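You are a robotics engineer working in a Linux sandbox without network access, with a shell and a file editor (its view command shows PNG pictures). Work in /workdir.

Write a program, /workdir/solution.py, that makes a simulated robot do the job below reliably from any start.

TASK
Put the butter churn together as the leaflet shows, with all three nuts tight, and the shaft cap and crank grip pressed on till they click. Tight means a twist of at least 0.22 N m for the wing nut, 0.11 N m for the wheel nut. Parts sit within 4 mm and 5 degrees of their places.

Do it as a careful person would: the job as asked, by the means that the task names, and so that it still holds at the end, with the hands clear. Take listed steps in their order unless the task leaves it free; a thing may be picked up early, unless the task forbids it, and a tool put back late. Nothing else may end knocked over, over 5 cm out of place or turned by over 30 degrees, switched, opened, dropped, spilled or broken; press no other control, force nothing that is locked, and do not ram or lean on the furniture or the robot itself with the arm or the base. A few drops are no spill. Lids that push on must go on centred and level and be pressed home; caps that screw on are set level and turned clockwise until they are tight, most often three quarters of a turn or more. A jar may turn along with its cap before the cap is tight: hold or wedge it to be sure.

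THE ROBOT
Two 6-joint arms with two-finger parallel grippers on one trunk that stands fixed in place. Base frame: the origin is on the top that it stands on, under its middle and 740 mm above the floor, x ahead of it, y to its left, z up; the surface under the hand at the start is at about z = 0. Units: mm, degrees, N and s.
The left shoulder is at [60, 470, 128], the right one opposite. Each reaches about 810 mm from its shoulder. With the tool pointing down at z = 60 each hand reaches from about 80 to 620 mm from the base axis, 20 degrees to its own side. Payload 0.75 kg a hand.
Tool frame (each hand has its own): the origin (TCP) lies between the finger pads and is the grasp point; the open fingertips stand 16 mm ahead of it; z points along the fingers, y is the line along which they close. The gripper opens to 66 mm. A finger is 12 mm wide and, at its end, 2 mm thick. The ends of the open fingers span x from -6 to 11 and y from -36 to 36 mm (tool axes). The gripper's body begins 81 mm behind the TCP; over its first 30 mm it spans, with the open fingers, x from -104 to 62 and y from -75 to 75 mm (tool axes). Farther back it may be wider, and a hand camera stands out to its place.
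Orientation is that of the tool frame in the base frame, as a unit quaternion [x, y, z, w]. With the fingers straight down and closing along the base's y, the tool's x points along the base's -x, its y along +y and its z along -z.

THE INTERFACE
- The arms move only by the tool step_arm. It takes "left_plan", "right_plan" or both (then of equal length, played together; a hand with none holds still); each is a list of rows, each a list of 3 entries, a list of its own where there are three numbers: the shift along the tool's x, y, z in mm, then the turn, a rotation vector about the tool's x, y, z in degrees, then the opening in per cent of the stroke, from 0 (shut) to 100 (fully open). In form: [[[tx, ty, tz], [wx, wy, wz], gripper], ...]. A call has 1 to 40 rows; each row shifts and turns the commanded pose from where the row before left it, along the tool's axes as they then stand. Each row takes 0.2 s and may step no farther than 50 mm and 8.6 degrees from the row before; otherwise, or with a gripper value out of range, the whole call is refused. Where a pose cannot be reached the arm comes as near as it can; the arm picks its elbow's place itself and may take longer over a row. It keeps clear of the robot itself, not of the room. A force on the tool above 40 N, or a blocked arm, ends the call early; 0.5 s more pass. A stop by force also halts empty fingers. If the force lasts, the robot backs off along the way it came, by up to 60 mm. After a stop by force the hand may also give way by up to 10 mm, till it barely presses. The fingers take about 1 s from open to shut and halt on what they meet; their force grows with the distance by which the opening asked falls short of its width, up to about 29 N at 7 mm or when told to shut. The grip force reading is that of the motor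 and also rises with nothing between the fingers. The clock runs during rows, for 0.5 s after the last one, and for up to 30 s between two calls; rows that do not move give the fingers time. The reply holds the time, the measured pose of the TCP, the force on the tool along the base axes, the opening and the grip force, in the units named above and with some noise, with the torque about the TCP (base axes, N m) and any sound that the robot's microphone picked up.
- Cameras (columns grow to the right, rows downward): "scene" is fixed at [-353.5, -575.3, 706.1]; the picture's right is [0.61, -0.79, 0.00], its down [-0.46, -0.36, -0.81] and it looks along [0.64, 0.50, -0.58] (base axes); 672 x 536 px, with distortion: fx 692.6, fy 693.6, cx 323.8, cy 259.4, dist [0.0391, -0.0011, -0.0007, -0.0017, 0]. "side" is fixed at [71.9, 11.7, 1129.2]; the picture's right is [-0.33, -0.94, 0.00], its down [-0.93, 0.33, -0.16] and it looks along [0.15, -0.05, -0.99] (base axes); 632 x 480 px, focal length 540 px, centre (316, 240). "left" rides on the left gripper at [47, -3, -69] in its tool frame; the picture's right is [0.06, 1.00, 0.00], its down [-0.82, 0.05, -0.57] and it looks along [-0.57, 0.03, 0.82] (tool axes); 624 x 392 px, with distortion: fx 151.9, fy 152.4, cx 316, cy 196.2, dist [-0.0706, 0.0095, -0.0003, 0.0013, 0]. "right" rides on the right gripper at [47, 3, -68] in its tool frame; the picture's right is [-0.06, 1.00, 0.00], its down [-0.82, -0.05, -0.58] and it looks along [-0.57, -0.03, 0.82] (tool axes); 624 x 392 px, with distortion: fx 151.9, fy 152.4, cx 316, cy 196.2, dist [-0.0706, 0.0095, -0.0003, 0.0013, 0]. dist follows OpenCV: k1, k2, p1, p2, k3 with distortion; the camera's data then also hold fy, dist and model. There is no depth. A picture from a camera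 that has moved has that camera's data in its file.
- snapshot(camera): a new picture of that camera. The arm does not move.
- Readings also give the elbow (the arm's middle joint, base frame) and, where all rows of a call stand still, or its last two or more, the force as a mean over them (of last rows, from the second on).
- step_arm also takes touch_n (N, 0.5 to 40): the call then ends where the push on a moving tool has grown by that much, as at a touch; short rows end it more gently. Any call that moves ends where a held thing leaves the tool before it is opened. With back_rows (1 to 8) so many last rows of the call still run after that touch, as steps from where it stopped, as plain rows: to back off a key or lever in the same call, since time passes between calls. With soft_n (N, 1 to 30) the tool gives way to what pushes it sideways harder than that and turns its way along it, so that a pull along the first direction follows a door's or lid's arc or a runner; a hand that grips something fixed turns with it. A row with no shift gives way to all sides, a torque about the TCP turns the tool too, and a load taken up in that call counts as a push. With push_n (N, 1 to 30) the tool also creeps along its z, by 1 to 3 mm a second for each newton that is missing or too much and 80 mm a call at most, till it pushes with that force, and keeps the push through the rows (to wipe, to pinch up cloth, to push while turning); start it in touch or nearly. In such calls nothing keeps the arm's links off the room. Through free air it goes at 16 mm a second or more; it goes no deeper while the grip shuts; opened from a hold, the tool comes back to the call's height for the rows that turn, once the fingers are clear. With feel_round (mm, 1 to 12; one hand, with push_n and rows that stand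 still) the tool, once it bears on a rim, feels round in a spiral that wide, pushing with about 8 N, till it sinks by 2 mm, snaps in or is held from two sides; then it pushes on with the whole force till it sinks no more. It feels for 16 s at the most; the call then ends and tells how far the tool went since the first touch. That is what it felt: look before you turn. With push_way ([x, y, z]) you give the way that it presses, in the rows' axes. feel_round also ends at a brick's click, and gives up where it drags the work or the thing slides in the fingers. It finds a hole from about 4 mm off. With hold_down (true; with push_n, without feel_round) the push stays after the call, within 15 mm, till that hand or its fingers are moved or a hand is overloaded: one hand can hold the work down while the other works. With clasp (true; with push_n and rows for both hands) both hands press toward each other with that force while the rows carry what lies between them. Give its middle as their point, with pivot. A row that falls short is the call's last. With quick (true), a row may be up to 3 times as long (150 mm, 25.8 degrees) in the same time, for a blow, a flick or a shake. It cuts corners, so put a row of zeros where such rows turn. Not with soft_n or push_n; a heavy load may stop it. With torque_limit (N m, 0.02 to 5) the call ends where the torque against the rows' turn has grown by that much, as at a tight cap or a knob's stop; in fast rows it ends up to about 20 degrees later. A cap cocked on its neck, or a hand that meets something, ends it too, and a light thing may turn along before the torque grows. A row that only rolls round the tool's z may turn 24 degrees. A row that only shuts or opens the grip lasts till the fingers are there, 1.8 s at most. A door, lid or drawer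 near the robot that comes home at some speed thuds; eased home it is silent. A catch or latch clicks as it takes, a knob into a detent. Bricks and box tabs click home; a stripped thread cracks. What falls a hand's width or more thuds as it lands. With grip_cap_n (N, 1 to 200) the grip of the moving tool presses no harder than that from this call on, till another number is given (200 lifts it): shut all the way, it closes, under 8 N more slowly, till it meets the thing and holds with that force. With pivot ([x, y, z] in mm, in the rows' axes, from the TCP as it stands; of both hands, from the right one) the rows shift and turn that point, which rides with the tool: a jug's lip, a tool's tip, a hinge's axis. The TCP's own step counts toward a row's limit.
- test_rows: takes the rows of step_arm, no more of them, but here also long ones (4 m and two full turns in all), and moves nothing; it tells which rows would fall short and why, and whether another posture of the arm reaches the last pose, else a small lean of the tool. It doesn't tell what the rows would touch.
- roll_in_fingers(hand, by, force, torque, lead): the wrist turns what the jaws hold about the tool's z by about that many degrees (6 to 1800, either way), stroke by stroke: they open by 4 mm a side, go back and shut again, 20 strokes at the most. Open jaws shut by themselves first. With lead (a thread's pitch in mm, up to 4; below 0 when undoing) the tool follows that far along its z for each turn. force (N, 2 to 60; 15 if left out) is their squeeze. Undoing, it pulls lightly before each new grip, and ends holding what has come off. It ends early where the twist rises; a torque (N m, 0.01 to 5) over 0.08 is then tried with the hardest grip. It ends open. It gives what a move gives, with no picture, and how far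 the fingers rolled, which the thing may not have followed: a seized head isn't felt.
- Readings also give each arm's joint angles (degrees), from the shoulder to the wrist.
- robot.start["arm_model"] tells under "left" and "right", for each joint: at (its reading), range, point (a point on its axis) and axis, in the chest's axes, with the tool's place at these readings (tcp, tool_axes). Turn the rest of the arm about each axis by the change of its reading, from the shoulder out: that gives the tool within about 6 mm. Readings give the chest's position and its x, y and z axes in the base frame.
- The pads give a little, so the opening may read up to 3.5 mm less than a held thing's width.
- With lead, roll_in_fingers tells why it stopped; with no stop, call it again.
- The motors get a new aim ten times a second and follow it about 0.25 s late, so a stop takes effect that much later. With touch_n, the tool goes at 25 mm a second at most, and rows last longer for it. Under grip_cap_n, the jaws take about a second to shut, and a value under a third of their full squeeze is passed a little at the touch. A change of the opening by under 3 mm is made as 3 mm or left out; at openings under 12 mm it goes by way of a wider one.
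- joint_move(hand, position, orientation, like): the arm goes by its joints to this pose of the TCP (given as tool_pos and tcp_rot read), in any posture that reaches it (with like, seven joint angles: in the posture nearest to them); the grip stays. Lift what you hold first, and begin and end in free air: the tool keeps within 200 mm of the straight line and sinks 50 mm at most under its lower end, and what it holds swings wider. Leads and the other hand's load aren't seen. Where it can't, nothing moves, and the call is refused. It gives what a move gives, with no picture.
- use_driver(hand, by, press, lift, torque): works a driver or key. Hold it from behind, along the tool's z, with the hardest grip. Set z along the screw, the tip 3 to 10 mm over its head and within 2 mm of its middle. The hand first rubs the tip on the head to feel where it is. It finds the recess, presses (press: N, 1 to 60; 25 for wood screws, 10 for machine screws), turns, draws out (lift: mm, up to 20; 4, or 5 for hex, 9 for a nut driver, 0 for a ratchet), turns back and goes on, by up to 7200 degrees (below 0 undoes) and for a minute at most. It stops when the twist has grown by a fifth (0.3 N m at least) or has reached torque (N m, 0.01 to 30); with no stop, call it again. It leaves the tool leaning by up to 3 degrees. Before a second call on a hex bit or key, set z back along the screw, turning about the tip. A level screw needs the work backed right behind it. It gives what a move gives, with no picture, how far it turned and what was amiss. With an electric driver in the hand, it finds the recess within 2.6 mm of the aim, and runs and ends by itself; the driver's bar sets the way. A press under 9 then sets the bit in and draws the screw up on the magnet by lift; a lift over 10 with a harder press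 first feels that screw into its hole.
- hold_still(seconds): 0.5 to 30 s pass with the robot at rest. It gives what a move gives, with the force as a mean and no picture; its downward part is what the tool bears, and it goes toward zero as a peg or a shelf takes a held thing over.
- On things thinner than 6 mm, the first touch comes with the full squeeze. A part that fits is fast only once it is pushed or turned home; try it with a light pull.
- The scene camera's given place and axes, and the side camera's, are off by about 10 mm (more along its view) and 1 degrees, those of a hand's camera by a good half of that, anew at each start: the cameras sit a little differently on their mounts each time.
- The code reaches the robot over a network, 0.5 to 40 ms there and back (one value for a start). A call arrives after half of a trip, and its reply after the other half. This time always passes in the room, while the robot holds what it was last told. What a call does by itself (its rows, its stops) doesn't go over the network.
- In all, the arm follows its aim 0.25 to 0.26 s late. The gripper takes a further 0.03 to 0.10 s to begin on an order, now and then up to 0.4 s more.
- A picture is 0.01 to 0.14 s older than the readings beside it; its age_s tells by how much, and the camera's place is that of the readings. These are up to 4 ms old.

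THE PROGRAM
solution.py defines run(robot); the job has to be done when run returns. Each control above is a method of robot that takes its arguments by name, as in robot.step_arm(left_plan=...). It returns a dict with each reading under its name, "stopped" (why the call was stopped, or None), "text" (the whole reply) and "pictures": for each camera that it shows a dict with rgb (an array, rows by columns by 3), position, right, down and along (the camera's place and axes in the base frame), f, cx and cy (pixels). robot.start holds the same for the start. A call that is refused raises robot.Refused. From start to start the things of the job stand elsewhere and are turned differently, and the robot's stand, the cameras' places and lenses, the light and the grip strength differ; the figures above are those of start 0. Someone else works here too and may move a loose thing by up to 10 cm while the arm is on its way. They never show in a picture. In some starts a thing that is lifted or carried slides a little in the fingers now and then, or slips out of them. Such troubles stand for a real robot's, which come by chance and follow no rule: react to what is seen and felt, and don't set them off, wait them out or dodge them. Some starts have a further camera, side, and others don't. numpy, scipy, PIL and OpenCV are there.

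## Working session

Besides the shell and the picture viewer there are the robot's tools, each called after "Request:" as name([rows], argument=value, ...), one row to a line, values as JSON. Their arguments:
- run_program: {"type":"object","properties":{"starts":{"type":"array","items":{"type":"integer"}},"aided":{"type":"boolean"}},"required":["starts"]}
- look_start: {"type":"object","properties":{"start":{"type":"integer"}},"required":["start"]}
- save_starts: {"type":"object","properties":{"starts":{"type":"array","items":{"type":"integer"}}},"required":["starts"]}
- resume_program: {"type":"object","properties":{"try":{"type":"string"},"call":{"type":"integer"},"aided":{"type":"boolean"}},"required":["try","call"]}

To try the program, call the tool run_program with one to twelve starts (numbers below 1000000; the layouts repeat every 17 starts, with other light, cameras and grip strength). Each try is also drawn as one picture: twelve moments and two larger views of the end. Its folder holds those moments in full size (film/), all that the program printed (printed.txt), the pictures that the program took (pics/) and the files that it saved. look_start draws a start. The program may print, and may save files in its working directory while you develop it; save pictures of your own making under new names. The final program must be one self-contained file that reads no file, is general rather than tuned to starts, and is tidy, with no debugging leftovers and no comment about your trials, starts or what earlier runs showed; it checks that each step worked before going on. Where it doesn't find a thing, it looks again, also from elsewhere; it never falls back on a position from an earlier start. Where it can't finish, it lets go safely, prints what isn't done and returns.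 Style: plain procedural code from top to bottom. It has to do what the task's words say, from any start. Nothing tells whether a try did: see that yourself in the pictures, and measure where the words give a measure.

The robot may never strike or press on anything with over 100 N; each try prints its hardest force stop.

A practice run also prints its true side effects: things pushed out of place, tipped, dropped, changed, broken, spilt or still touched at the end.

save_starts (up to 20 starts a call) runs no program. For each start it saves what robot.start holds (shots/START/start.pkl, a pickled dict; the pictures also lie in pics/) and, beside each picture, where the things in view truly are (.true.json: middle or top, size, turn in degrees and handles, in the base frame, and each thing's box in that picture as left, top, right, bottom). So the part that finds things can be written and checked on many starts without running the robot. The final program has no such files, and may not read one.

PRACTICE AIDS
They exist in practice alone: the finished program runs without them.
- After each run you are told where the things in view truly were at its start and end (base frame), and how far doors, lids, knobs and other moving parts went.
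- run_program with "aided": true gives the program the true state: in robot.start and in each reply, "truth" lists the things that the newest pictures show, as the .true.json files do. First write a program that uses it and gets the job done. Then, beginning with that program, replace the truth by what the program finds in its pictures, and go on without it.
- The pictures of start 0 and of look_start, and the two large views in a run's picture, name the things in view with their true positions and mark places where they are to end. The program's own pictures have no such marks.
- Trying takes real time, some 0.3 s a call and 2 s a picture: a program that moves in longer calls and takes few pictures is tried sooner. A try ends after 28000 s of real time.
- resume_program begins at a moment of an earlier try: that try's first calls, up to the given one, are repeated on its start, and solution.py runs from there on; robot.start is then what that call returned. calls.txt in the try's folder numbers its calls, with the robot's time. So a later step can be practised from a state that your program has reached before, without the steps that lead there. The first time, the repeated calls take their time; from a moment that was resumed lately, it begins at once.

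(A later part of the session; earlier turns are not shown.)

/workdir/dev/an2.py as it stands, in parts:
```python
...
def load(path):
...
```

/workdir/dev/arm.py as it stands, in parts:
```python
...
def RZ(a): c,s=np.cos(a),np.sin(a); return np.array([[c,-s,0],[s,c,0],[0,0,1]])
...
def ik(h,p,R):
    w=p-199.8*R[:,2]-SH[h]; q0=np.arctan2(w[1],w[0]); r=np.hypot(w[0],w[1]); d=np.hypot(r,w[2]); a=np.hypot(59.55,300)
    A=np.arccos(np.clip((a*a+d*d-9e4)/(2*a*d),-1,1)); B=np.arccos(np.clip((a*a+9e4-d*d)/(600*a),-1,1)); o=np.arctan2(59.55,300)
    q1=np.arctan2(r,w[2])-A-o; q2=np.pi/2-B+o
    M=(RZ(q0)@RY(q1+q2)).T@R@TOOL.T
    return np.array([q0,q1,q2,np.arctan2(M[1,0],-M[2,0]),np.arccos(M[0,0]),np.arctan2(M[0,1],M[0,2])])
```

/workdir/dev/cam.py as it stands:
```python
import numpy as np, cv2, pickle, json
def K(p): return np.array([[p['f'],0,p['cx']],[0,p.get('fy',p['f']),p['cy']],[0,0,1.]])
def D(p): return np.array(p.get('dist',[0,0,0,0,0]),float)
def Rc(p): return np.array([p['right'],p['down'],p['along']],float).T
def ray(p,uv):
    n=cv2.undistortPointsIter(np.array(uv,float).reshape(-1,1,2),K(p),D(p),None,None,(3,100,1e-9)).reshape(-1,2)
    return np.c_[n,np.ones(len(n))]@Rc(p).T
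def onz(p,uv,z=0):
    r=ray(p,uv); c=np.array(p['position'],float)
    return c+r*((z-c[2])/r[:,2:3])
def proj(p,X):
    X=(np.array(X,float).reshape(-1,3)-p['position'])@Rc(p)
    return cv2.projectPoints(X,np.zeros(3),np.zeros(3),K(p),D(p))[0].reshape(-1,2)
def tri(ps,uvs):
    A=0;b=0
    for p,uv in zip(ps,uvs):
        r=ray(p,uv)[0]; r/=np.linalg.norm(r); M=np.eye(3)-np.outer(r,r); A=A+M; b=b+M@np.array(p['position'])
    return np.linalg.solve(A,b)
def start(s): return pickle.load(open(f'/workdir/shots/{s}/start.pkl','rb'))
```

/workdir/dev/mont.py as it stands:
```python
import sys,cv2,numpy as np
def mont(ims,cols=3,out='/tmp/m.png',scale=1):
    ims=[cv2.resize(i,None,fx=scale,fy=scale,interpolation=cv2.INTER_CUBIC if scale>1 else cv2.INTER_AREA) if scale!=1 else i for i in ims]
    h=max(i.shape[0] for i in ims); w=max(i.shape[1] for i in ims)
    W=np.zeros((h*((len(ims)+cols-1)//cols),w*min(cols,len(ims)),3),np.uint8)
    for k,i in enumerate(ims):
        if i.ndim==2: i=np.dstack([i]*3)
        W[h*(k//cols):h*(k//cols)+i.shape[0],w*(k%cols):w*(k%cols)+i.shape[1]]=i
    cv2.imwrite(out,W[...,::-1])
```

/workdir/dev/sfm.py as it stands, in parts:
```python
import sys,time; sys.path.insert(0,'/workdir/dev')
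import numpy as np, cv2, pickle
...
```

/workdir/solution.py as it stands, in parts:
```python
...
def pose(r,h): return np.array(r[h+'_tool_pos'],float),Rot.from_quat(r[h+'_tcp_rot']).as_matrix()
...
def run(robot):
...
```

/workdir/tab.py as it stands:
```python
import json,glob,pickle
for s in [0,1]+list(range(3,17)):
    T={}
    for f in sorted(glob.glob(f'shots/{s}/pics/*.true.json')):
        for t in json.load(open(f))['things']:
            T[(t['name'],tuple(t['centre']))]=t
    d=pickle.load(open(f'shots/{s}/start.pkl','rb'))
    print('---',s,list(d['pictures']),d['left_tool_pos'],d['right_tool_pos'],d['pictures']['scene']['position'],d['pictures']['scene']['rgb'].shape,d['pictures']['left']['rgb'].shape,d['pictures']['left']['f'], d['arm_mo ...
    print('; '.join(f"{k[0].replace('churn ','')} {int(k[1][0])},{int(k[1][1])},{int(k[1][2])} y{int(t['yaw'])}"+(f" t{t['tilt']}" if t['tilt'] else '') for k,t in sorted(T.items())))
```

Request:
run_program(starts=[7])

```text
start 7: the program ran to its end; ended at 166 s after 160 calls; force stops 0; side effects: none; picture: runs/005_start7/film.png
truly, at the start (base frame, mm): churn base middle [425.0, 88.0, 74.0], turned 84.0 degrees; churn jar middle [230.0, 272.0, 56.0], turned 76.0 degrees; churn shaft middle [450.0, 230.0, 83.0], turned -90.0 degrees; churn paddle middle [541.0, 269.0, 15.0], turned -12.0 degrees; churn paddle middle [484.0, 417.0, 15.0], turned 143.0 degrees; seal ring middle [312.0, 461.0, 7.0], turned -87.0 degrees; churn lid middle [353.0, -148.0, 28.0], turned -86.0 degrees; small pinion middle [241.0, -258.0, 8.0], turned -143.0 degrees; spacer bush middle [395.0, -311.0, 6.0], turned 108.0 degrees; crank wheel middle [288.0, -360.0, 14.0], turned -169.0 degrees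; cork stopper middle [285.0, 22.0, 13.0], turned -16.0 degrees; wing nut middle [502.0, -81.0, 8.0], turned -168.0 degrees; wing nut middle [463.0, -203.0, 8.0], turned 175.0 degrees; shaft cap middle [306.0, 100.0, 8.0], turned -34.0 degrees; wheel nut middle [542.0, -311.0, 11.0], turned 43.0 degrees; crank grip middle [152.0, -26.0, 10.0], turned -67.0 degrees
truly, at the end (base frame, mm): churn base middle [425.0, 88.0, 74.0], turned 84.0 degrees; churn jar middle [230.0, 272.0, 56.0], turned 76.0 degrees; churn shaft middle [450.0, 230.0, 83.0], turned -90.0 degrees; churn paddle middle [541.0, 269.0, 15.0], turned -12.0 degrees; churn paddle middle [484.0, 417.0, 15.0], turned 143.0 degrees; seal ring middle [312.0, 461.0, 7.0], turned -87.0 degrees; churn lid middle [353.0, -148.0, 28.0], turned -86.0 degrees; small pinion middle [241.0, -258.0, 8.0], turned -143.0 degrees; spacer bush middle [395.0, -311.0, 6.0], turned 108.0 degrees; crank wheel middle [288.0, -360.0, 14.0], turned -169.0 degrees; cork stopper middle [285.0, 22.0, 13.0], turned -16.0 degrees; wing nut middle [502.0, -81.0, 8.0], turned -168.0 degrees; wing nut middle [463.0, -203.0, 8.0], turned 175.0 degrees; shaft cap middle [306.0, 100.0, 8.0], turned -34.0 degrees; wheel nut middle [542.0, -311.0, 11.0], turned 43.0 degrees; crank grip middle [152.0, -26.0, 10.0], turned -67.0 degrees
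(array([334.6, 110.3, 213.2]), array([[-1.  ,  0.01, -0.01],
       [ 0.01,  1.  ,  0.02],
       [ 0.01,  0.02, -1.  ]]))
[334.6 110.3 213.2]
[334.7 110.2 213.3] [ 0.    0.03 -0.07  0.    0.04  0.  ]
 0.0
right_joint angles: [41.4, 10.3, 0.0, 79.4, -0.1, 91.3, 41.1]
right_elbow: [144.0, -396.0, 412.9]
chest position: [0.1, 0.1, 128.0]
chest axes: [[1.0, 0.0, 0.0], [0.0, 1.0, 0.0], [0.0, 0.0, 1.0]] [-0.23  1.42 -0.08  0.06  0.2  -0.21]
0 [-0.07  0.39  0.56  1.    1.45  1.49  1.21  0.8   0.39  0.01  0.04 -0.16 -0.67 -0.99 -1.03 -0.36] [-0.36  1.03  0.39  0.11  0.01  0.02]
1 [ 0.97  0.98  1.15  1.29  1.78  1.73  1.77  1.77  1.52  1.51  1.11  0.79  0.51 -0.09 -0.3   0.23] [-0.01  0.23  0.44 -0.03 -0.05  0.12]
2 [ 0.66  0.82  1.24  1.18  1.51  1.5   1.49  1.58  1.04  0.93  0.91  0.59  0.07 -0.29 -0.62 -0.13] [-0.04  0.51 -0.13  0.13  0.18  0.09]
3 [ 0.08  0.39  0.7   1.16  1.37  1.36  1.36  0.74  0.74  0.18  0.03 -0.43 -0.94 -0.94 -1.46 -0.22] [-0.01  0.51  0.35 -0.22 -0.08  0.12]
4 [-0.12  0.58  0.52  1.02  1.02  1.18  1.18  0.74  0.43 -0.01 -0.01 -0.42 -0.62 -0.97 -1.42 -0.14] [-0.01  0.56  0.5   0.09 -0.14  0.12]
5 [ 0.13  0.27  0.59  0.85  1.1   1.1   1.1   0.98  0.98  0.13 -0.26 -0.2  -0.36 -1.19 -1.25 -0.52] [-0.06  0.51  0.62  0.04 -0.1  -0.52]
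0 [-0.16 -0.14 -0.13 -0.1  -0.07  0.34  0.21  0.21  0.13  0.12]
1 [-0.02  0.12  0.11  0.18  0.14  1.17  1.12  1.15  1.14  1.12]
2 [0.33 0.58 0.61 0.66 0.69 1.4  1.43 1.37 1.38 1.2 ]
3 [-0.37 -0.26 -0.22 -0.22 -0.21  0.32  0.01 -0.05 -0.05 -0.05]
4 [-0.25  0.05  0.07  0.15  0.13  0.44  0.36  0.22  0.22  0.22]
5 [-0.41 -0.27 -0.28 -0.26 -0.26  0.72  0.73  0.73  0.73  0.62]
left hand would fall short: row 1 (row 1: the arm is stretched; short by 121.0 mm and 0.0 degrees; no clear posture reaches the last pose from here)
```

```bash
cd /workdir; cat > dev/an3.py <<'E'
import sys; sys.path.insert(0,'dev')
import pickle; from arm import *
np.set_printoptions(precision=2,suppress=True,linewidth=200)
L=pickle.load(open('runs/005_start7/log.pkl','rb')); h='left'
q0=None
for e in L[1:50]:
    r=e['r']; p=np.array(r[h+'_tool_pos']); R=Rot.from_quat(r[h+'_tcp_rot']).as_matrix(); qc=ik(h,*e['cmd'][h]); q=ik(h,p,R)
    if q0 is None: q0=ik(h,np.array([330,250,230.]),RZ(-np.pi/6)@np.diag([-1.,1,-1]))
    print(r['clock'],np.degrees(qc-q0)[:3],np.degrees(q-q0),RZ(-q0[0])@(p-[330,250,230]),RZ(-q0[0])@r[h+'_contact_force'])
E
python3 dev/an3.py
```

```text
4.5 [ 0.3 -0.  -0. ] [-0.07  1.36 -0.09  0.17  0.31 -0.06] [ 1.58  0.12 -7.8 ] [ 6.73 -0.19  2.6 ]
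5.2 [ 0.6 -0.  -0. ] [ 0.39  1.29 -0.01 -0.04  0.21 -0.17] [ 1.51  2.26 -7.8 ] [ 5.02 -0.94  1.8 ]
5.9 [ 0.9 -0.  -0. ] [ 0.56  1.09  0.3   0.06 -0.11 -0.  ] [ 1.15  3.65 -8.2 ] [7.12 0.13 2.3 ]
6.6 [ 1.2  0.  -0. ] [ 1.    1.08  0.33  0.06 -0.13 -0.04] [ 1.07  6.29 -8.3 ] [4.59 0.39 0.8 ]
7.3 [ 1.5  0.  -0. ] [ 1.45  1.17  0.23 -0.13  0.05  0.05] [ 0.92  8.36 -8.3 ] [ 5.76 -1.37  1.6 ]
8.1 [ 1.2  0.  -0. ] [ 1.49  1.13  0.32 -0.23 -0.05  0.1 ] [ 0.84  8.3  -8.5 ] [6.68 0.67 2.4 ]
8.8 [ 0.9 -0.  -0. ] [ 1.21  1.07  0.42 -0.08 -0.15  0.04] [ 0.79  7.1  -8.7 ] [ 5.09 -0.23  1.3 ]
9.5 [ 0.6 -0.  -0. ] [0.8  1.06 0.45 0.03 0.12 0.12] [-0.28  4.93 -8.8 ] [ 0.81  0.27 -1.5 ]
10.2 [ 0.3 -0.  -0. ] [0.39 1.1  0.34 0.13 0.25 0.04] [-0.21  2.79 -8.4 ] [2.7  1.43 0.5 ]
10.9 [ 0.  0. -0.] [ 0.01  1.07  0.41  0.17  0.11 -0.2 ] [-0.01  0.64 -8.6 ] [ 0.33 -0.25  0.4 ]
11.6 [-0.3 -0.  -0. ] [ 0.04  1.    0.49 -0.04  0.   -0.17] [-0.06  0.08 -8.6 ] [ 2.1 -1.   0.2]
12.3 [-0.6 -0.  -0. ] [-0.16  0.99  0.48 -0.04  0.02 -0.14] [-0.11 -1.13 -8.5 ] [ 1.94  0.94 -1.  ]
13.1 [-0.9  0.  -0. ] [-0.67  1.01  0.46  0.1  -0.03 -0.18] [ 0.19 -3.72 -8.5 ] [ 4.09 -0.27  0.3 ]
13.8 [-1.2 -0.  -0. ] [-0.99  1.    0.43  0.1   0.   -0.14] [ 0.13 -5.7  -8.3 ] [ 1.25  0.37 -0.7 ]
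14.5 [-1.5 -0.  -0. ] [-1.03  0.96  0.45 -0.01 -0.03 -0.17] [ 0.07 -6.26 -8.2 ] [ 1.03 -0.32 -0.8 ]
15.2 [ 0.  0. -0.] [-0.36  1.03  0.39  0.11  0.01  0.02] [ 0.31 -1.81 -8.3 ] [ 4.81 -0.2   0.9 ]
15.9 [0.  0.3 0. ] [-0.04  0.97  0.48 -0.04  0.04  0.09] [-0.18 -0.41 -8.4 ] [-0.24  0.45 -0.6 ]
16.6 [ 0.   0.6 -0. ] [-0.08  0.98  0.47  0.01 -0.07  0.05] [ 0.24 -0.45 -8.4 ] [ 1.47 -0.22  2.2 ]
17.4 [ 0.   0.9 -0. ] [-0.03  1.15  0.43 -0.09  0.02  0.1 ] [ 0.38 -0.47 -9.2 ] [-1.29 -0.79  0.4 ]
18.1 [ 0.   1.2 -0. ] [-0.02  1.29  0.43 -0.09 -0.13  0.11] [  1.1  -0.4 -10.1] [ 0.33 -0.25  2.2 ]
18.8 [ 0.   1.5 -0. ] [-0.04  1.78  0.44 -0.06  0.14  0.09] [  0.88  -0.44 -13.1 ] [-2.1   0.36  0.2 ]
19.5 [ 0.   1.2 -0. ] [-0.03  1.73  0.52  0.1   0.06  0.12] [  0.8    0.13 -13.2 ] [-0.51  0.62  0.6 ]
20.2 [ 0.   0.9 -0. ] [-0.01  1.77  0.46 -0.11 -0.03  0.15] [  1.38  -0.42 -13.2 ] [ 3.97 -0.12  1.8 ]
20.9 [ 0.   0.6 -0. ] [-0.08  1.77  0.47  0.1   0.06  0.07] [  1.05  -0.18 -13.2 ] [ 1.61 -0.23  0.2 ]
21.6 [0.  0.3 0. ] [-0.1   1.52  0.45  0.13 -0.03  0.02] [  1.05  -0.18 -11.6 ] [6.26 0.07 1.6 ]
22.4 [ 0.  0. -0.] [-0.07  1.51  0.43  0.09  0.11  0.09] [  0.63  -0.13 -11.4 ] [ 2.17 -0.29 -1.  ]
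23.1 [ 0.  -0.3 -0. ] [ 0.03  1.11  0.47 -0.03  0.16  0.16] [-0.34  0.11 -9.2 ] [ 4.28  0.13 -0.6 ]
23.8 [ 0.  -0.6 -0. ] [-0.08  0.79  0.51  0.11  0.14  0.04] [-0.94 -0.12 -7.4 ] [3.9 0.6 0.8]
24.5 [ 0.  -0.9 -0. ] [-0.    0.51  0.55 -0.    0.06  0.13] [-1.28 -0.01 -6.  ] [ 2.83 -0.15 -0.7 ]
25.2 [ 0.  -1.2 -0. ] [-0.04 -0.09  0.51  0.07 -0.01  0.09] [-1.92 -0.02 -2.1 ] [5.45 1.22 1.3 ]
25.9 [ 0.  -1.5  0. ] [-0.04 -0.3   0.51  0.06 -0.05 -0.03] [-2.14 -0.07 -0.8 ] [ 4.21 -1.21  1.6 ]
26.6 [ 0.  0. -0.] [-0.01  0.23  0.44 -0.03 -0.05  0.12] [-0.94 -0.12 -3.7 ] [-0.64 -0.01  1.1 ]
27.4 [0.  0.  0.3] [-0.01  0.22  0.66  0.08 -0.22  0.11] [-1.19  0.19 -4.8 ] [1.14 0.03 2.8 ]
28.1 [0.  0.  0.6] [-0.    0.3   0.82  0.04 -0.1   0.13] [-2.05  0.14 -6.1 ] [ 1.2  -0.05  1.6 ]
28.8 [ 0.  -0.   0.9] [-0.1   0.29  1.24  0.16 -0.2  -0.08] [-3.2  -0.03 -8.2 ] [1.82 0.45 1.8 ]
29.5 [0.  0.  1.2] [0.01 0.38 1.18 0.02 0.08 0.13] [-3.83  0.1  -8.4 ] [-0.13  0.16  2.3 ]
30.2 [ 0.  -0.   1.5] [-0.08  0.42  1.51  0.13  0.02  0.05] [ -4.76  -0.01 -10.3 ] [2.06 0.   2.7 ]
31.0 [0.  0.  1.2] [-0.05  0.46  1.5   0.09  0.09  0.08] [ -4.9   0.  -10.5] [-2.27 -0.69 -0.3 ]
31.7 [ 0.  -0.   0.9] [-0.01  0.47  1.49 -0.06  0.15  0.12] [ -5.07  -0.27 -10.5 ] [-3.74 -0.47 -1.5 ]
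32.4 [0.  0.  0.6] [-0.04  0.38  1.58  0.07 -0.17  0.09] [ -4.4    0.02 -10.5 ] [-2.47  0.18 -1.5 ]
33.1 [0.  0.  0.3] [ 0.04  0.52  1.04 -0.03  0.19  0.17] [-3.47  0.14 -8.5 ] [-6.54 -0.05 -3.6 ]
33.8 [ 0.  0. -0.] [0.02 0.54 0.93 0.12 0.21 0.14] [-3.14  0.53 -8.1 ] [-5.92 -0.18 -2.9 ]
34.5 [ 0.   0.  -0.3] [-0.05  0.46  0.91 -0.1  -0.03  0.08] [-2.34 -0.62 -7.5 ] [-3.28 -0.09 -2.6 ]
35.2 [ 0.   0.  -0.6] [ 0.03  0.51  0.59 -0.16 -0.17  0.17] [-0.61 -0.36 -6.2 ] [-3.25  0.19 -0.8 ]
36.0 [ 0.   0.  -0.9] [-0.    0.45  0.07 -0.13  0.05  0.02] [ 0.38 -0.47 -3.1 ] [-5.53  0.14 -3.3 ]
36.7 [ 0.   0.  -1.2] [-0.03  0.41 -0.29  0.01  0.13  0.1 ] [ 1.27 -0.13 -1.  ] [-6.39  0.08 -3.3 ]
37.4 [ 0.   0.  -1.5] [-0.01  0.5  -0.62  0.1   0.17  0.12] [2.45 0.32 0.2 ] [-5.71  1.15 -3.3 ]
38.1 [ 0.  0. -0.] [-0.04  0.51 -0.13  0.13  0.18  0.09] [ 0.73  0.21 -2.4 ] [ 1.61 -0.23  2.5 ]
38.8 [ 0.  0. -0.] [0.03 0.42 0.14 0.08 0.1  0.15] [-0.1   0.44 -3.3 ] [ 2.53 -0.26  3.1 ]
```

Request:
save_starts(starts=[19,36,101,205,333,1004,2005,7777,12345,54321,99999,424242])

```text
shots/19: start.pkl, pics/000_scene.true.json, pics/000_right.true.json, pics/000_left.true.json, pics/000_side.true.json
shots/36: start.pkl, pics/000_scene.true.json, pics/000_right.true.json, pics/000_left.true.json, pics/000_side.true.json
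shots/101: start.pkl, pics/000_scene.true.json, pics/000_right.true.json, pics/000_left.true.json, pics/000_side.true.json
shots/205: start.pkl, pics/000_scene.true.json, pics/000_right.true.json, pics/000_left.true.json, pics/000_side.true.json
shots/333: start.pkl, pics/000_scene.true.json, pics/000_right.true.json, pics/000_left.true.json, pics/000_side.true.json
shots/1004: start.pkl, pics/000_scene.true.json, pics/000_right.true.json, pics/000_left.true.json, pics/000_side.true.json
shots/2005: start.pkl, pics/000_scene.true.json, pics/000_right.true.json, pics/000_left.true.json, pics/000_side.true.json
shots/7777: start.pkl, pics/000_scene.true.json, pics/000_right.true.json, pics/000_left.true.json, pics/000_side.true.json
shots/12345: start.pkl, pics/000_scene.true.json, pics/000_right.true.json, pics/000_left.true.json, pics/000_side.true.json
shots/54321: start.pkl, pics/000_scene.true.json, pics/000_right.true.json, pics/000_left.true.json, pics/000_side.true.json
shots/99999: start.pkl, pics/000_scene.true.json, pics/000_right.true.json, pics/000_left.true.json, pics/000_side.true.json
shots/424242: start.pkl, pics/000_scene.true.json, pics/000_right.true.json, pics/000_left.true.json, pics/000_side.true.json
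```

```bash
cd /workdir; python3 -c "
import sys,os; sys.path.insert(0,'dev')
from cam import *; from mont import *
I=[]
for s in [19, 36, 101, 205, 333, 1004, 2005, 7777, 12345, 54321, 99999, 424242]:
    if not os.path.exists(f'shots/{s}/start.pkl'): continue
    d=start(s); P=d['pictures']
    T=json.load(open(f'shots/{s}/pics/000_scene.true.json'))['things']
    print(s,s%17,list(P),d['chest position'],d['arm_model']['left']['point'][1],P['left']['f'],P['left']['rgb'].shape,P['left']['dist'][:2],[(t['name'][6:],t['centre'],t['size']) for t in T if t['name'] in('churn base','churn jar')])
    I.append(P['left' if s%2 else 'right']['rgb'])
mont(I,3,scale=0.8)
"
```

```text
19 2 ['scene', 'right', 'left', 'side'] [-0.1, -0.1, 128.0] [60.0, 470.0, 0.0] 151.9 (392, 624, 3) [-0.0706  0.0095] [('base', [225.0, -70.0, 74.0], [190.0, 130.0, 148.0]), ('jar', [-70.0, -180.0, 56.0], [104.0, 104.0, 112.0])]
36 2 ['scene', 'right', 'left', 'side'] [-0.1, -0.1, 127.9] [60.0, 470.0, 0.0] 151.9 (392, 624, 3) [-0.0706  0.0095] [('base', [225.0, -70.0, 74.0], [190.0, 130.0, 148.0]), ('jar', [-70.0, -180.0, 56.0], [104.0, 104.0, 112.0])]
101 16 ['scene', 'right', 'left', 'side'] [-0.0, 0.1, 127.9] [60.0, 470.0, 0.0] 151.9 (392, 624, 3) [-0.0706  0.0095] [('base', [360.0, -46.0, 74.0], [190.0, 130.0, 148.0]), ('jar', [157.0, 115.0, 56.0], [104.0, 104.0, 112.0])]
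205 1 ['scene', 'right', 'left', 'side'] [-0.1, 0.1, 128.0] [60.0, 470.0, 0.0] 151.9 (392, 624, 3) [-0.0706  0.0095] [('base', [322.0, 83.0, 74.0], [190.0, 130.0, 148.0]), ('jar', [165.0, 25.0, 56.0], [104.0, 104.0, 112.0])]
333 10 ['scene', 'right', 'left', 'side'] [0.1, 0.1, 128.0] [60.0, 470.0, 0.0] 151.9 (392, 624, 3) [-0.0706  0.0095] [('base', [301.0, 55.0, 74.0], [190.0, 130.0, 148.0]), ('jar', [143.0, 214.0, 56.0], [104.0, 104.0, 112.0])]
1004 1 ['scene', 'right', 'left', 'side'] [-0.1, -0.1, 128.1] [60.0, 470.0, 0.0] 151.9 (392, 624, 3) [-0.0706  0.0095] [('base', [322.0, 83.0, 74.0], [190.0, 130.0, 148.0]), ('jar', [165.0, 25.0, 56.0], [104.0, 104.0, 112.0])]
2005 16 ['scene', 'right', 'left', 'side'] [0.1, 0.1, 128.1] [60.0, 470.0, 0.0] 151.9 (392, 624, 3) [-0.0706  0.0095] [('base', [360.0, -46.0, 74.0], [190.0, 130.0, 148.0]), ('jar', [157.0, 115.0, 56.0], [104.0, 104.0, 112.0])]
7777 8 ['scene', 'right', 'left', 'side'] [0.1, 0.1, 128.0] [60.0, 470.0, 0.0] 151.9 (392, 624, 3) [-0.0706  0.0095] [('base', [320.0, -46.0, 74.0], [190.0, 130.0, 148.0]), ('jar', [303.0, 142.0, 56.0], [104.0, 104.0, 112.0])]
12345 3 ['scene', 'right', 'left', 'side'] [-0.1, 0.1, 127.8] [60.0, 470.0, 0.0] 151.9 (392, 624, 3) [-0.0706  0.0095] [('base', [345.0, 7.0, 74.0], [190.0, 130.0, 148.0]), ('jar', [234.0, 219.0, 56.0], [104.0, 104.0, 112.0])]
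54321 6 ['scene', 'right', 'left', 'side'] [0.1, 0.0, 128.1] [60.0, 470.0, 0.0] 151.9 (392, 624, 3) [-0.0706  0.0095] [('base', [280.0, 46.0, 74.0], [190.0, 130.0, 148.0]), ('jar', [217.0, 312.0, 56.0], [104.0, 104.0, 112.0])]
99999 5 ['scene', 'right', 'left', 'side'] [-0.1, -0.1, 128.0] [60.0, 470.0, 0.0] 151.9 (392, 624, 3) [-0.0706  0.0095] [('base', [290.0, 0.0, 74.0], [190.0, 130.0, 148.0]), ('jar', [99.0, 176.0, 56.0], [104.0, 104.0, 112.0])]
424242 7 ['scene', 'right', 'left', 'side'] [0.1, 0.1, 127.9] [60.0, 470.0, 0.0] 151.9 (392, 624, 3) [-0.0706  0.0095] [('base', [425.0, 88.0, 74.0], [190.0, 130.0, 148.0]), ('jar', [230.0, 272.0, 56.0], [104.0, 104.0, 112.0])]
```

View /tmp/m.png

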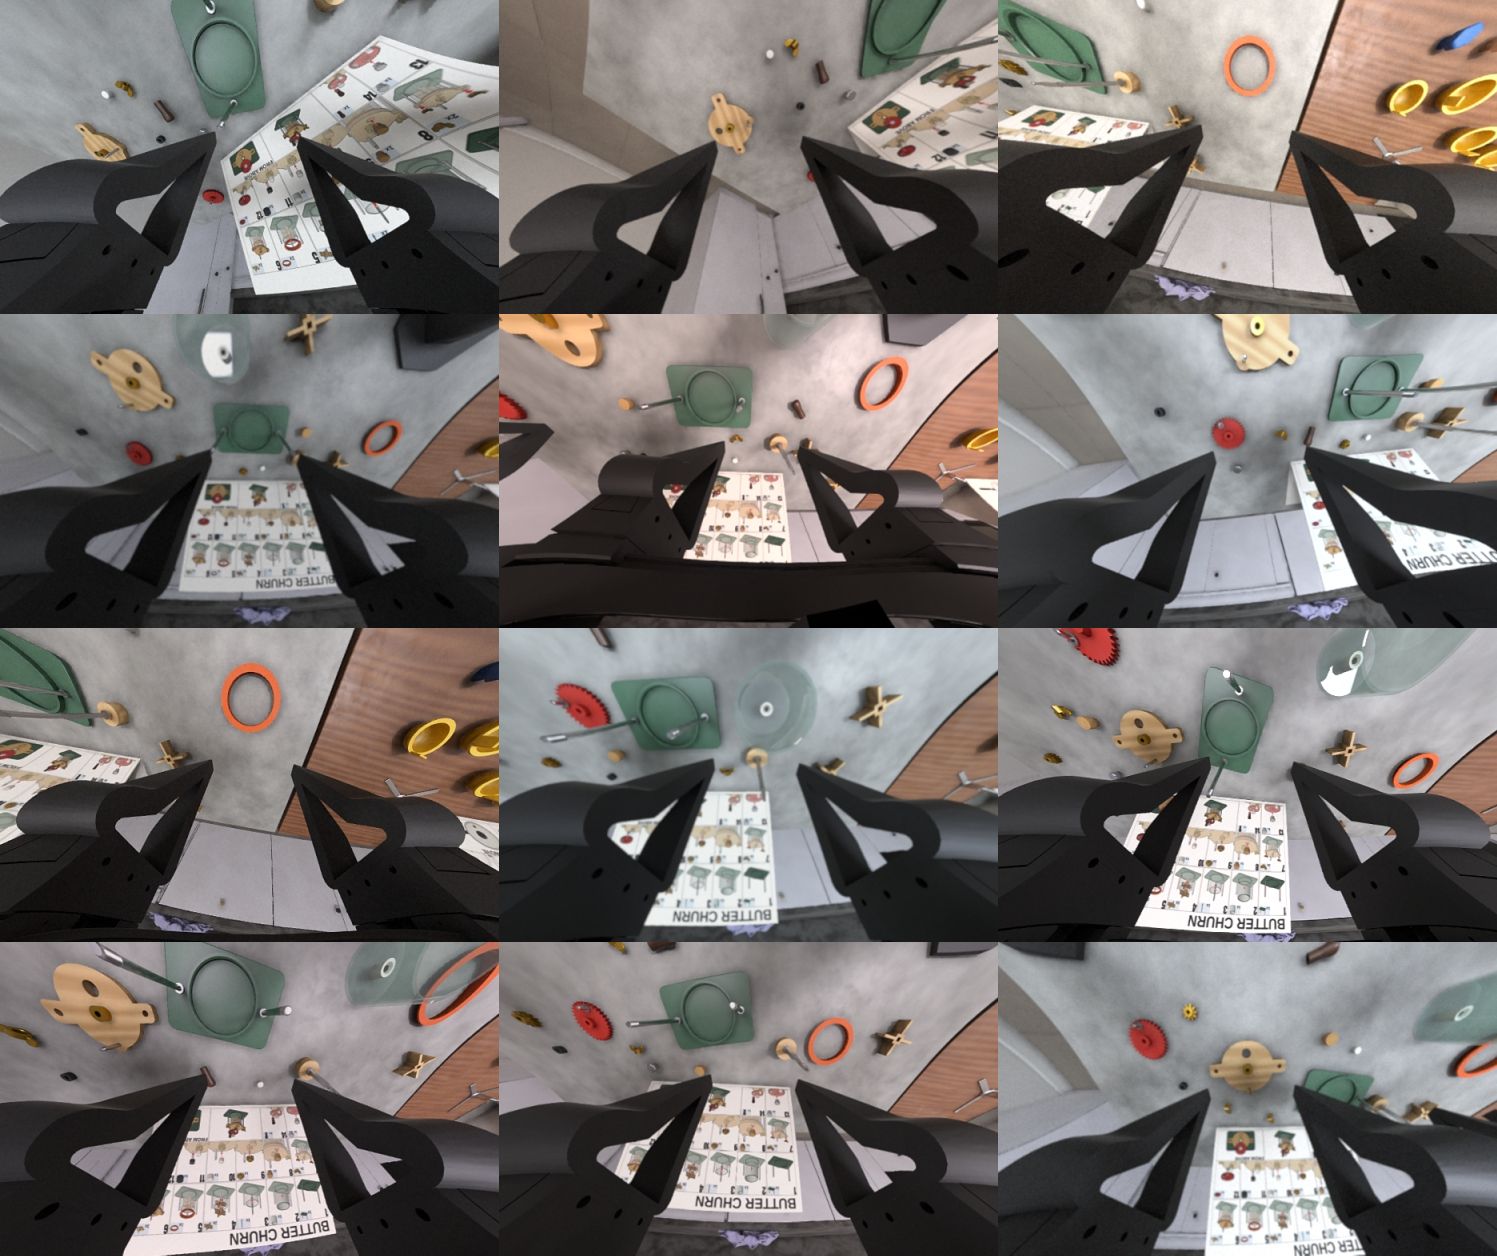

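```bash
cd /workdir; python3 -c "
import sys,os,glob; sys.path.insert(0,'dev')
from cam import *; from mont import *
d=start(19); P=d['pictures']
T={}
for f in glob.glob('shots/19/pics/*.true.json'):
    for t in json.load(open(f))['things']: T[(t['name'],tuple(t['centre']))]=t['yaw']
print(sorted(T.items())); print(d['left_tool_pos'],d['right_tool_pos'],d['left_joint angles'],d['right_joint angles'],d['arm_model']['right']['point'][1],d['chest axes'],P['side']['position'])
mont([P['scene']['rgb'],P['side']['rgb']],2)
"
```

```text
[(('churn base', (225.0, -70.0, 74.0)), -167.0), (('churn jar', (-70.0, -180.0, 56.0)), -62.0), (('churn lid', (438.0, -435.0, 28.0)), 15.0), (('churn paddle', (-38.0, 279.0, 15.0)), -92.0), (('churn paddle', (91.0, 231.0, 15.0)), 51.0), (('churn shaft', (120.0, 92.0, 83.0)), -45.0), (('cork stopper', (112.0, -263.0, 13.0)), -159.0), (('crank grip', (320.0, -213.0, 10.0)), -151.0), (('crank wheel', (631.0, -143.0, 14.0)), -21.0), (('seal ring', (-180.0, 126.0, 7.0)), 6.0), (('shaft cap', (285.0, -336.0, 8.0)), 115.0), (('small pinion', (36.0, -258.0, 8.0)), 24.0), (('spacer bush', (394.0, -252.0, 6.0)), 136.0), (('wheel nut', (368.0, -131.0, 11.0)), -123.0), (('wing nut', (108.0, -193.0, 8.0)), 141.0), (('wing nut', (272.0, -287.0, 8.0)), 47.0)]
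[288.5, -4.9, 211.9] [292.6, -299.7, 345.3] [64.3, 45.4, 0.0, 22.0, 0.0, 114.1, 63.9] [36.2, -8.7, 0.0, 76.8, 0.0, 112.9, 36.1] [60.0, -470.0, 0.0] [[1.0, 0.0, 0.0], [0.0, 1.0, 0.0], [0.0, 0.0, 1.0]] [ -57.9 -274.2 1131.8]
```

View /tmp/m.png

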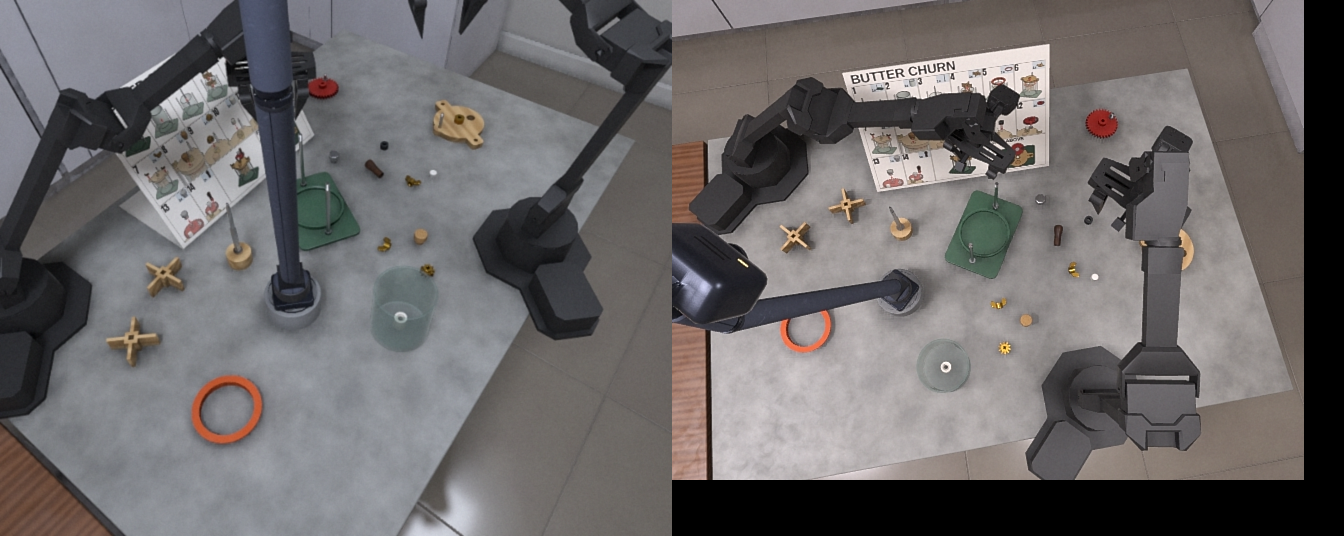

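```bash
mkdir -p /workdir/src; cd /workdir
cat > src/a_core.py <<'E'
"""Assembles the butter churn in the order of its leaflet, with the two hand cameras as the only eyes."""
from types import SimpleNamespace as Record

import cv2
import numpy as np
from scipy import ndimage
from scipy.optimize import least_squares, linear_sum_assignment
from scipy.spatial.transform import Rotation

HANDS = ("left", "right")
UP = np.array([0.0, 0.0, 1.0])
DEG = np.pi / 180
world = Record()


class Trouble(Exception):
    """A step did not go as it should."""


# ---------------------------------------------------------------- geometry

def rot(vector):
    """Rotation matrix of a rotation vector in degrees."""
    return cv2.Rodrigues(np.array(vector, float) * DEG)[0]


def rot_x(a):
    c, s = np.cos(a * DEG), np.sin(a * DEG)
    return np.array([[1, 0, 0], [0, c, -s], [0, s, c]])


def rot_y(a):
    c, s = np.cos(a * DEG), np.sin(a * DEG)
    return np.array([[c, 0, s], [0, 1, 0], [-s, 0, c]])


def rot_z(a):
    c, s = np.cos(a * DEG), np.sin(a * DEG)
    return np.array([[c, -s, 0], [s, c, 0], [0, 0, 1]])


def rot_vector(matrix):
    return Rotation.from_matrix(matrix).as_rotvec() / DEG


def norm(v):
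    return np.linalg.norm(v, axis=-1)


def bearing(v):
    return np.arctan2(v[1], v[0]) / DEG


def wrap(angle, period=360):
    return (angle + period / 2) % period - period / 2


def polar(radius, angle, z=0.0):
    return np.array([radius * np.cos(angle * DEG), radius * np.sin(angle * DEG), z])


def at_height(p, z):
    return np.array([p[0], p[1], z], float)


def facing(yaw, pitch=0.0):
    """Tool axes with the fingers down, the camera looking toward yaw, and the fingers swung that way by pitch."""
    return rot_z(yaw) @ rot_y(180 - pitch)


# ---------------------------------------------------------------- the arms

UPPER_ARM = np.array([59.55, 0.0, 300.0])
FOREARM, WRIST = 300.0, 199.8
FLANGE = rot_y(90)
JOINT_LOW = np.array([-168, -70, -74, -120, 14, -165])
JOINT_HIGH = np.array([168, 66, 80, 120, 121, 165])


def forward(q):
    """TCP, tool axes and elbow, from the shoulder, at six joint angles."""
    upper = rot_z(q[0]) @ rot_y(q[1])
    fore = upper @ rot_y(q[2])
    tool = fore @ rot_x(q[3]) @ rot_y(q[4]) @ rot_x(q[5]) @ FLANGE
    elbow = upper @ UPPER_ARM
    return elbow + FOREARM * fore[:, 0] + WRIST * tool[:, 2], tool, elbow


def inverse(p, axes):
    """Joint angles for a TCP given from the shoulder; the elbow is straight where it is out of reach."""
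    w = p - WRIST * axes[:, 2]
    d, a, bend = norm(w), norm(UPPER_ARM), np.arctan2(UPPER_ARM[0], UPPER_ARM[2]) / DEG
    at_shoulder = np.arccos(np.clip((a * a + d * d - FOREARM ** 2) / (2 * a * d), -1, 1)) / DEG
    at_elbow = np.arccos(np.clip((a * a + FOREARM ** 2 - d * d) / (2 * a * FOREARM), -1, 1)) / DEG
    q = [bearing(w), np.arctan2(norm(w[:2]), w[2]) / DEG - at_shoulder - bend, 90 - at_elbow + bend]
    m = (rot_z(q[0]) @ rot_y(q[1] + q[2])).T @ axes @ FLANGE.T
    wrist = [np.arctan2(m[1, 0], -m[2, 0]), np.arccos(np.clip(m[0, 0], -1, 1)), np.arctan2(m[0, 1], m[0, 2])]
    return np.r_[q, np.array(wrist) / DEG]


def true_pose(arm, q, errors=None):
    """Where the tool really is. errors: joint zeros, shift and tilt of the shoulder, turn and shift of the camera."""
    e = arm.errors if errors is None else errors
    p, axes, _ = forward(q + e[:6])
    tilt = rot([e[9], e[10], 0])
    return arm.shoulder + e[6:9] + tilt @ p, tilt @ axes


def joints_for(arm, p, axes):
    """The joint readings at which the tool really has this pose."""
    e = arm.errors
    tilt = rot([e[9], e[10], 0])
    return inverse(tilt.T @ (p - arm.shoulder - e[6:9]), tilt.T @ axes) - e[:6]


def take_readings(reply):
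    world.reply = reply
    for arm in world.arms:
        arm.read = np.array(reply[arm.name + "_tool_pos"]) - arm.shoulder
        arm.q = inverse(arm.read, Rotation.from_quat(reply[arm.name + "_tcp_rot"]).as_matrix())
        arm.p, arm.axes = true_pose(arm, arm.q)
        arm.opening = reply[arm.name + "_opening"]
        arm.force = np.array(reply[arm.name + "_contact_force"])


def set_up(robot):
    world.robot, world.arms = robot, []
    start = robot.start
    for name in HANDS:
        shoulder = np.array(start["chest position"]) + start["arm_model"][name]["point"][1]
        world.arms.append(Record(name=name, shoulder=shoulder, errors=np.zeros(17), grip=66.0, held=None))
    take_readings(start)
    for arm in world.arms:
        arm.aim = arm.q.copy()
        camera, axes = start["pictures"][arm.name], forward(arm.q)[1]
        arm.mount_axes = axes.T @ picture_axes(camera)
        arm.mount = axes.T @ (np.array(camera["position"]) - arm.shoulder - arm.read)


# ---------------------------------------------------------------- cameras

def picture_axes(camera):
    u, _, v = np.linalg.svd(np.array([camera["right"], camera["down"], camera["along"]], float).T)
    return u @ v


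def place_camera(view, errors=None):
    """Camera position and axes of a view under its arm's calibration."""
    arm = view.arm
    e = arm.errors if errors is None else errors
    view.p, view.axes = true_pose(arm, view.q, e)
    view.eye = view.p + view.axes @ (arm.mount + e[14:17])
    view.frame = view.axes @ rot(e[11:14]) @ arm.mount_axes


def make_view(arm, camera):
    axes = picture_axes(camera) @ arm.mount_axes.T
    q = inverse(np.array(camera["position"]) - axes @ arm.mount - arm.shoulder, axes)
    matrix = np.array([[camera["f"], 0, camera["cx"]], [0, camera.get("fy", camera["f"]), camera["cy"]], [0, 0, 1]])
    view = Record(arm=arm, q=q, rgb=camera["rgb"], matrix=matrix, dist=np.array(camera.get("dist", [0] * 5), float),
                  opening=arm.opening)
    place_camera(view)
    return view


def look(arm):
    return make_view(arm, world.robot.snapshot(camera=arm.name)["pictures"][arm.name])


def project(view, points):
    """Pixels of points; those beside or behind the camera come out far off the picture."""
    c = (points - view.eye) @ view.frame
    depth = np.maximum(c[..., 2], 0.28 * norm(c[..., :2]) + 1e-6)
    x, y = c[..., 0] / depth, c[..., 1] / depth
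    k1, k2, p1, p2, k3 = view.dist
    r = x * x + y * y
    k = 1 + r * (k1 + r * (k2 + r * k3))
    u = view.matrix[0, 0] * (x * k + 2 * p1 * x * y + p2 * (r + 2 * x * x)) + view.matrix[0, 2]
    v = view.matrix[1, 1] * (y * k + p1 * (r + 2 * y * y) + 2 * p2 * x * y) + view.matrix[1, 2]
    return np.stack([u, v], -1)


def camera_rays(view, pixels):
    flat = cv2.undistortPointsIter(np.array(pixels, float).reshape(-1, 1, 2), view.matrix, view.dist, None, None,
                                   (cv2.TERM_CRITERIA_COUNT, 40, 0)).reshape(-1, 2)
    return np.c_[flat, np.ones(len(flat))]


def on_level(view, rays, z=0.0):
    """Where rays of the camera meet the level z."""
    d = rays @ view.frame.T
    return view.eye + d * ((z - view.eye[2]) / d[:, 2:])


def sample(image, pixels, outside=0):
    """An image's values at an array of pixels."""
    flat = pixels.reshape(-1, 2).astype(np.float32)
    grid = np.zeros((-(-len(flat) // 512) * 512, 2), np.float32)
    grid[:len(flat)] = flat
    values = cv2.remap(image, grid.reshape(-1, 512, 2), None, cv2.INTER_LINEAR, borderValue=(outside,) * 4)
    return values.reshape(len(grid), -1)[:len(flat)].reshape(pixels.shape[:-1] + image.shape[2:])


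def blur(image, sigma):
    return cv2.GaussianBlur(image, (0, 0), sigma)


def masked_blur(image, mask, sigma):
    return blur(image * mask, sigma) / (blur(mask, sigma) + 1e-4)


E
cat > src/b_calib.py <<'E'
# ---------------------------------------------------------------- calibration on the grain of the table

CELL = 2.5
MAP_CORNER = np.array([-420.0, -760.0])
MAP = np.dstack(np.meshgrid(np.arange(MAP_CORNER[0], 800, CELL), np.arange(MAP_CORNER[1], 760, CELL), [0.0],
                            indexing="ij")).astype(np.float32)
ERROR_SPREAD = np.r_[3, 1, 2, 3, 3, 3, 2, 2, 2, 0.3, 0.3, 0.35, 0.35, 0.35, 6, 6, 6]


def find_table(view):
    """Marks the pixels that show bare table, and measures the table's colour."""
    logs = np.log(blur(view.rgb.astype(np.float32), 1.0) + 4)
    light = logs.mean(2)
    hue = logs - light[..., None]
    slope = np.hypot(cv2.Sobel(light, cv2.CV_32F, 1, 0), cv2.Sobel(light, cv2.CV_32F, 0, 1)) / 8
    spots = MAP[::4, ::4].reshape(-1, 3)
    spots = spots[(norm(spots - view.eye) < 1.5 * view.eye[2] + 60) & (norm(spots - [300, 0, 0]) < 560)]
    pixels = project(view, spots)
    pixels = pixels[sample(slope, pixels, 1) < 0.02]
    if len(pixels) < 20:
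        pixels = np.argwhere(slope < 0.02)[::7, ::-1]
    lights, hues = sample(light, pixels), sample(hue, pixels)
    plain = (lights > np.percentile(lights, 85) - 0.7) & (norm(hues) < np.percentile(norm(hues), 25) + 0.15)
    if not plain.any():
        plain[:] = True
    view.table_light, view.table_hue = np.median(lights[plain]), np.median(hues[plain], 0)
    bare = (abs(light - view.table_light) < 0.6) & (norm(hue - view.table_hue) < 0.06) & (slope < 0.024)
    view.bare = cv2.morphologyEx(bare.astype(np.uint8), cv2.MORPH_OPEN, np.ones((5, 5), np.uint8))


def table_grain(view):
    """The fine pattern of the table as the view shows it, laid out on the map, and where it is known."""
    pixels = project(view, MAP)
    pixels[norm(MAP - view.eye) > 2.2 * view.eye[2]] = -9
    known = cv2.erode(view.bare, np.ones((5, 5), np.uint8)).astype(np.float32)
    known = (sample(known, pixels) > 0.99).astype(np.float32)
    light = sample(np.log(view.rgb.astype(np.float32).mean(2) + 4), pixels)
    grain = masked_blur(light, known, 0.9) - masked_blur(light, known, 4.5)
    return np.clip(grain, -0.04, 0.04) * known, known


def match_grain(first, second, reach, half=12):
    """Pairs of table points, as two views place them, that show the same patch of grain."""
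    (a, a_known), (b, b_known) = first, second
    size, edge = 2 * half + 1, half + reach
    shared = cv2.blur(a_known * b_known, (size, size))[edge:-edge:half + 4, edge:-edge:half + 4]
    pairs = []
    for i, j in np.argwhere(shared > 0.7) * (half + 4) + edge:
        inner, outer = np.s_[i - half:i + half + 1, j - half:j + half + 1], np.s_[i - edge:i + edge + 1, j - edge:j + edge + 1]
        sums = [cv2.matchTemplate(u, v, cv2.TM_CCORR) for u, v in (
            (b[outer], a[inner]), (b[outer] ** 2, a_known[inner]), (b_known[outer], a[inner] ** 2))]
        score = sums[0] / np.sqrt(np.maximum(sums[1], 2e-3) * np.maximum(sums[2], 2e-3))
        u, v = np.unravel_index(score.argmax(), score.shape)
        if score[u, v] > 0.55 and 0 < u < 2 * reach and 0 < v < 2 * reach:
            pairs.append([[i, j], [i + u - reach + peak_offset(score[u - 1:u + 2, v]),
                                   j + v - reach + peak_offset(score[u, v - 1:v + 2])]])
    pairs = np.array(pairs, float).reshape(-1, 2, 2) * CELL + MAP_CORNER
    return np.concatenate([pairs, np.zeros((len(pairs), 2, 1))], 2)


def peak_offset(three):
    return 0.5 * (three[0] - three[2]) / np.minimum(three[0] + three[2] - 2 * three[1], -1e-9)


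def calibrate(views, rounds):
    """Finds both arms' errors from the table patches that several views share; gives the median misfit in mm."""
    for reach, partners in rounds:
        grains = [table_grain(view) for view in views]
        coarse = np.array([known[::6, ::6].ravel() for _, known in grains])
        overlap = coarse @ coarse.T
        couples = set()
        for i, view in enumerate(views):
            own = [j for j in np.argsort(-overlap[i]) if j != i and views[j].arm is view.arm]
            other = [j for j in np.argsort(-overlap[i]) if views[j].arm is not view.arm]
            couples |= {(min(i, j), max(i, j)) for j in own[:2 * partners:2] + other[:partners // 2]}
        links = []
        for i, j in sorted(couples):
            pairs = match_grain(grains[i], grains[j], reach)
            if len(pairs) > 3:
                links.append([(views[k], camera_rays(views[k], project(views[k], pairs[:, n])))
                              for n, k in enumerate((i, j))])
        if len(links) < len(views) / 2:
            raise Trouble("the table shows too little grain to calibrate on")

        def misfit(x):
            for view in views:
                place_camera(view, x[:17] if view.arm is world.arms[0] else x[17:])
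            gaps = [on_level(*one) - on_level(*two) for one, two in links]
            return np.concatenate(gaps)[:, :2]

        spread = np.tile(ERROR_SPREAD, 2)
        x = np.concatenate([arm.errors for arm in world.arms])
        for scale in (reach, reach / 2, reach / 4, reach / 4):
            weight = 1 / np.sqrt(1 + (norm(misfit(x))[:, None] / scale) ** 2) / 2
            x = least_squares(lambda y: np.r_[(weight * misfit(y)).ravel(), y / spread], x, max_nfev=3).x
        gap = np.median(norm(misfit(x)))
        for arm, errors in zip(world.arms, (x[:17], x[17:])):
            arm.errors = errors
    take_readings(world.reply)
    return gap


E
cat > dev/off.py <<'E'
"offline loader: exec the src files into this namespace"
import glob,pickle,sys,time,json
sys.path.insert(0,'/workdir/dev')
from mont import mont
for _f in sorted(glob.glob('/workdir/src/[a-y]_*.py')): exec(compile(open(_f).read(),_f,'exec'))
np.set_printoptions(precision=2,suppress=True,linewidth=200)
def start(s): return pickle.load(open(f'/workdir/shots/{s}/start.pkl','rb'))
def boot(s): set_up(Record(start=start(s)))
def armof(h): return world.arms[HANDS.index(h)]
E
cat > dev/t2.py <<'E'
from off import *
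for s in (7,0):
    boot(s)
    L=[e for e in pickle.load(open(f'runs/004_start{s}/log.pkl','rb')) if e['kind']=='snap' and e['h']!='side']
    for sub in (L[::3],L[1::3]):
        for a in world.arms: a.errors=np.zeros(17)
        V=[make_view(armof(e['h']),e['pic']) for e in sub]
        t=time.time()
        for v in V: find_table(v)
        for r in ((16,1),(10,2),(4,4)): print(round(calibrate(V,[r]),2),end=' ')
        print(time.time()-t)
        for a in world.arms: print(a.errors)
E
python3 dev/t2.py
```

```text
0.9 0.95 0.94 10.102278232574463
[ 0.23 -0.46 -0.25 -0.85 -0.21  2.91 -0.03  1.06 -0.7   0.04  0.53 -0.12  0.23  0.03  1.18  4.48 -6.2 ]
[-1.29  0.28 -0.03  3.82 -0.14 -3.3   0.03 -1.06  0.73  0.15 -0.11 -0.21 -0.12 -0.05 -0.9   0.87  2.22]
0.9 1.01 1.02 12.373947858810425
[ 0.27 -0.18 -0.37 -0.83 -0.17  2.86 -0.03  1.68  1.02 -0.1   0.6  -0.21  0.19  0.03  0.99  3.66 -5.24]
[-1.34  0.28 -0.4   3.86  0.23 -3.36  0.03 -1.68 -0.19  0.16 -0.18 -0.22 -0.01 -0.05 -1.55  0.69  3.42]
0.9 0.86 0.92 9.687426805496216
[-1.11  0.08  0.07  0.14 -2.49 -3.82 -0.08  2.21 -0.73  0.01 -0.12  0.3   0.16 -0.04  0.04 -2.84 -0.27]
[-2.01 -0.51  0.47  3.62  2.12 -1.69  0.08 -2.21  1.57  0.04  0.39 -0.11  0.14 -0.01 -9.59 -4.52  9.6 ]
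0.92 0.91 0.92 11.386798620223999
[-0.98  0.16 -0.04  0.07 -2.44 -3.71 -0.09  1.53  0.09  0.08 -0.18  0.31  0.26 -0.04 -0.48 -2.91  0.41]
[ -2.28  -0.39  -0.36   3.78   3.    -1.87   0.09  -1.53  -3.21   0.13   0.16  -0.06   0.15  -0.01 -10.03  -4.53  10.95]
```

```bash
cd /workdir; cat > dev/t3.py <<'E'
import sys; sys.path.insert(0,'dev')
from cam import *; from mont import *
I=[]
for s in (5,19,8):
    d=start(s)
    for c in ('scene','side'):
        p=d['pictures'][c]; im=p['rgb'].copy()
        for z in range(0,700,100):
            for x in (0,-100,-200):
                u=proj(p,[x,0,z])[0]; cv2.circle(im,tuple(int(a) for a in u),2,(255,255,0) if x else (255,0,0),-1)
        I.append(im)
mont(I,3,scale=0.75)
E
python3 dev/t3.py
```

```text
(no output)
```

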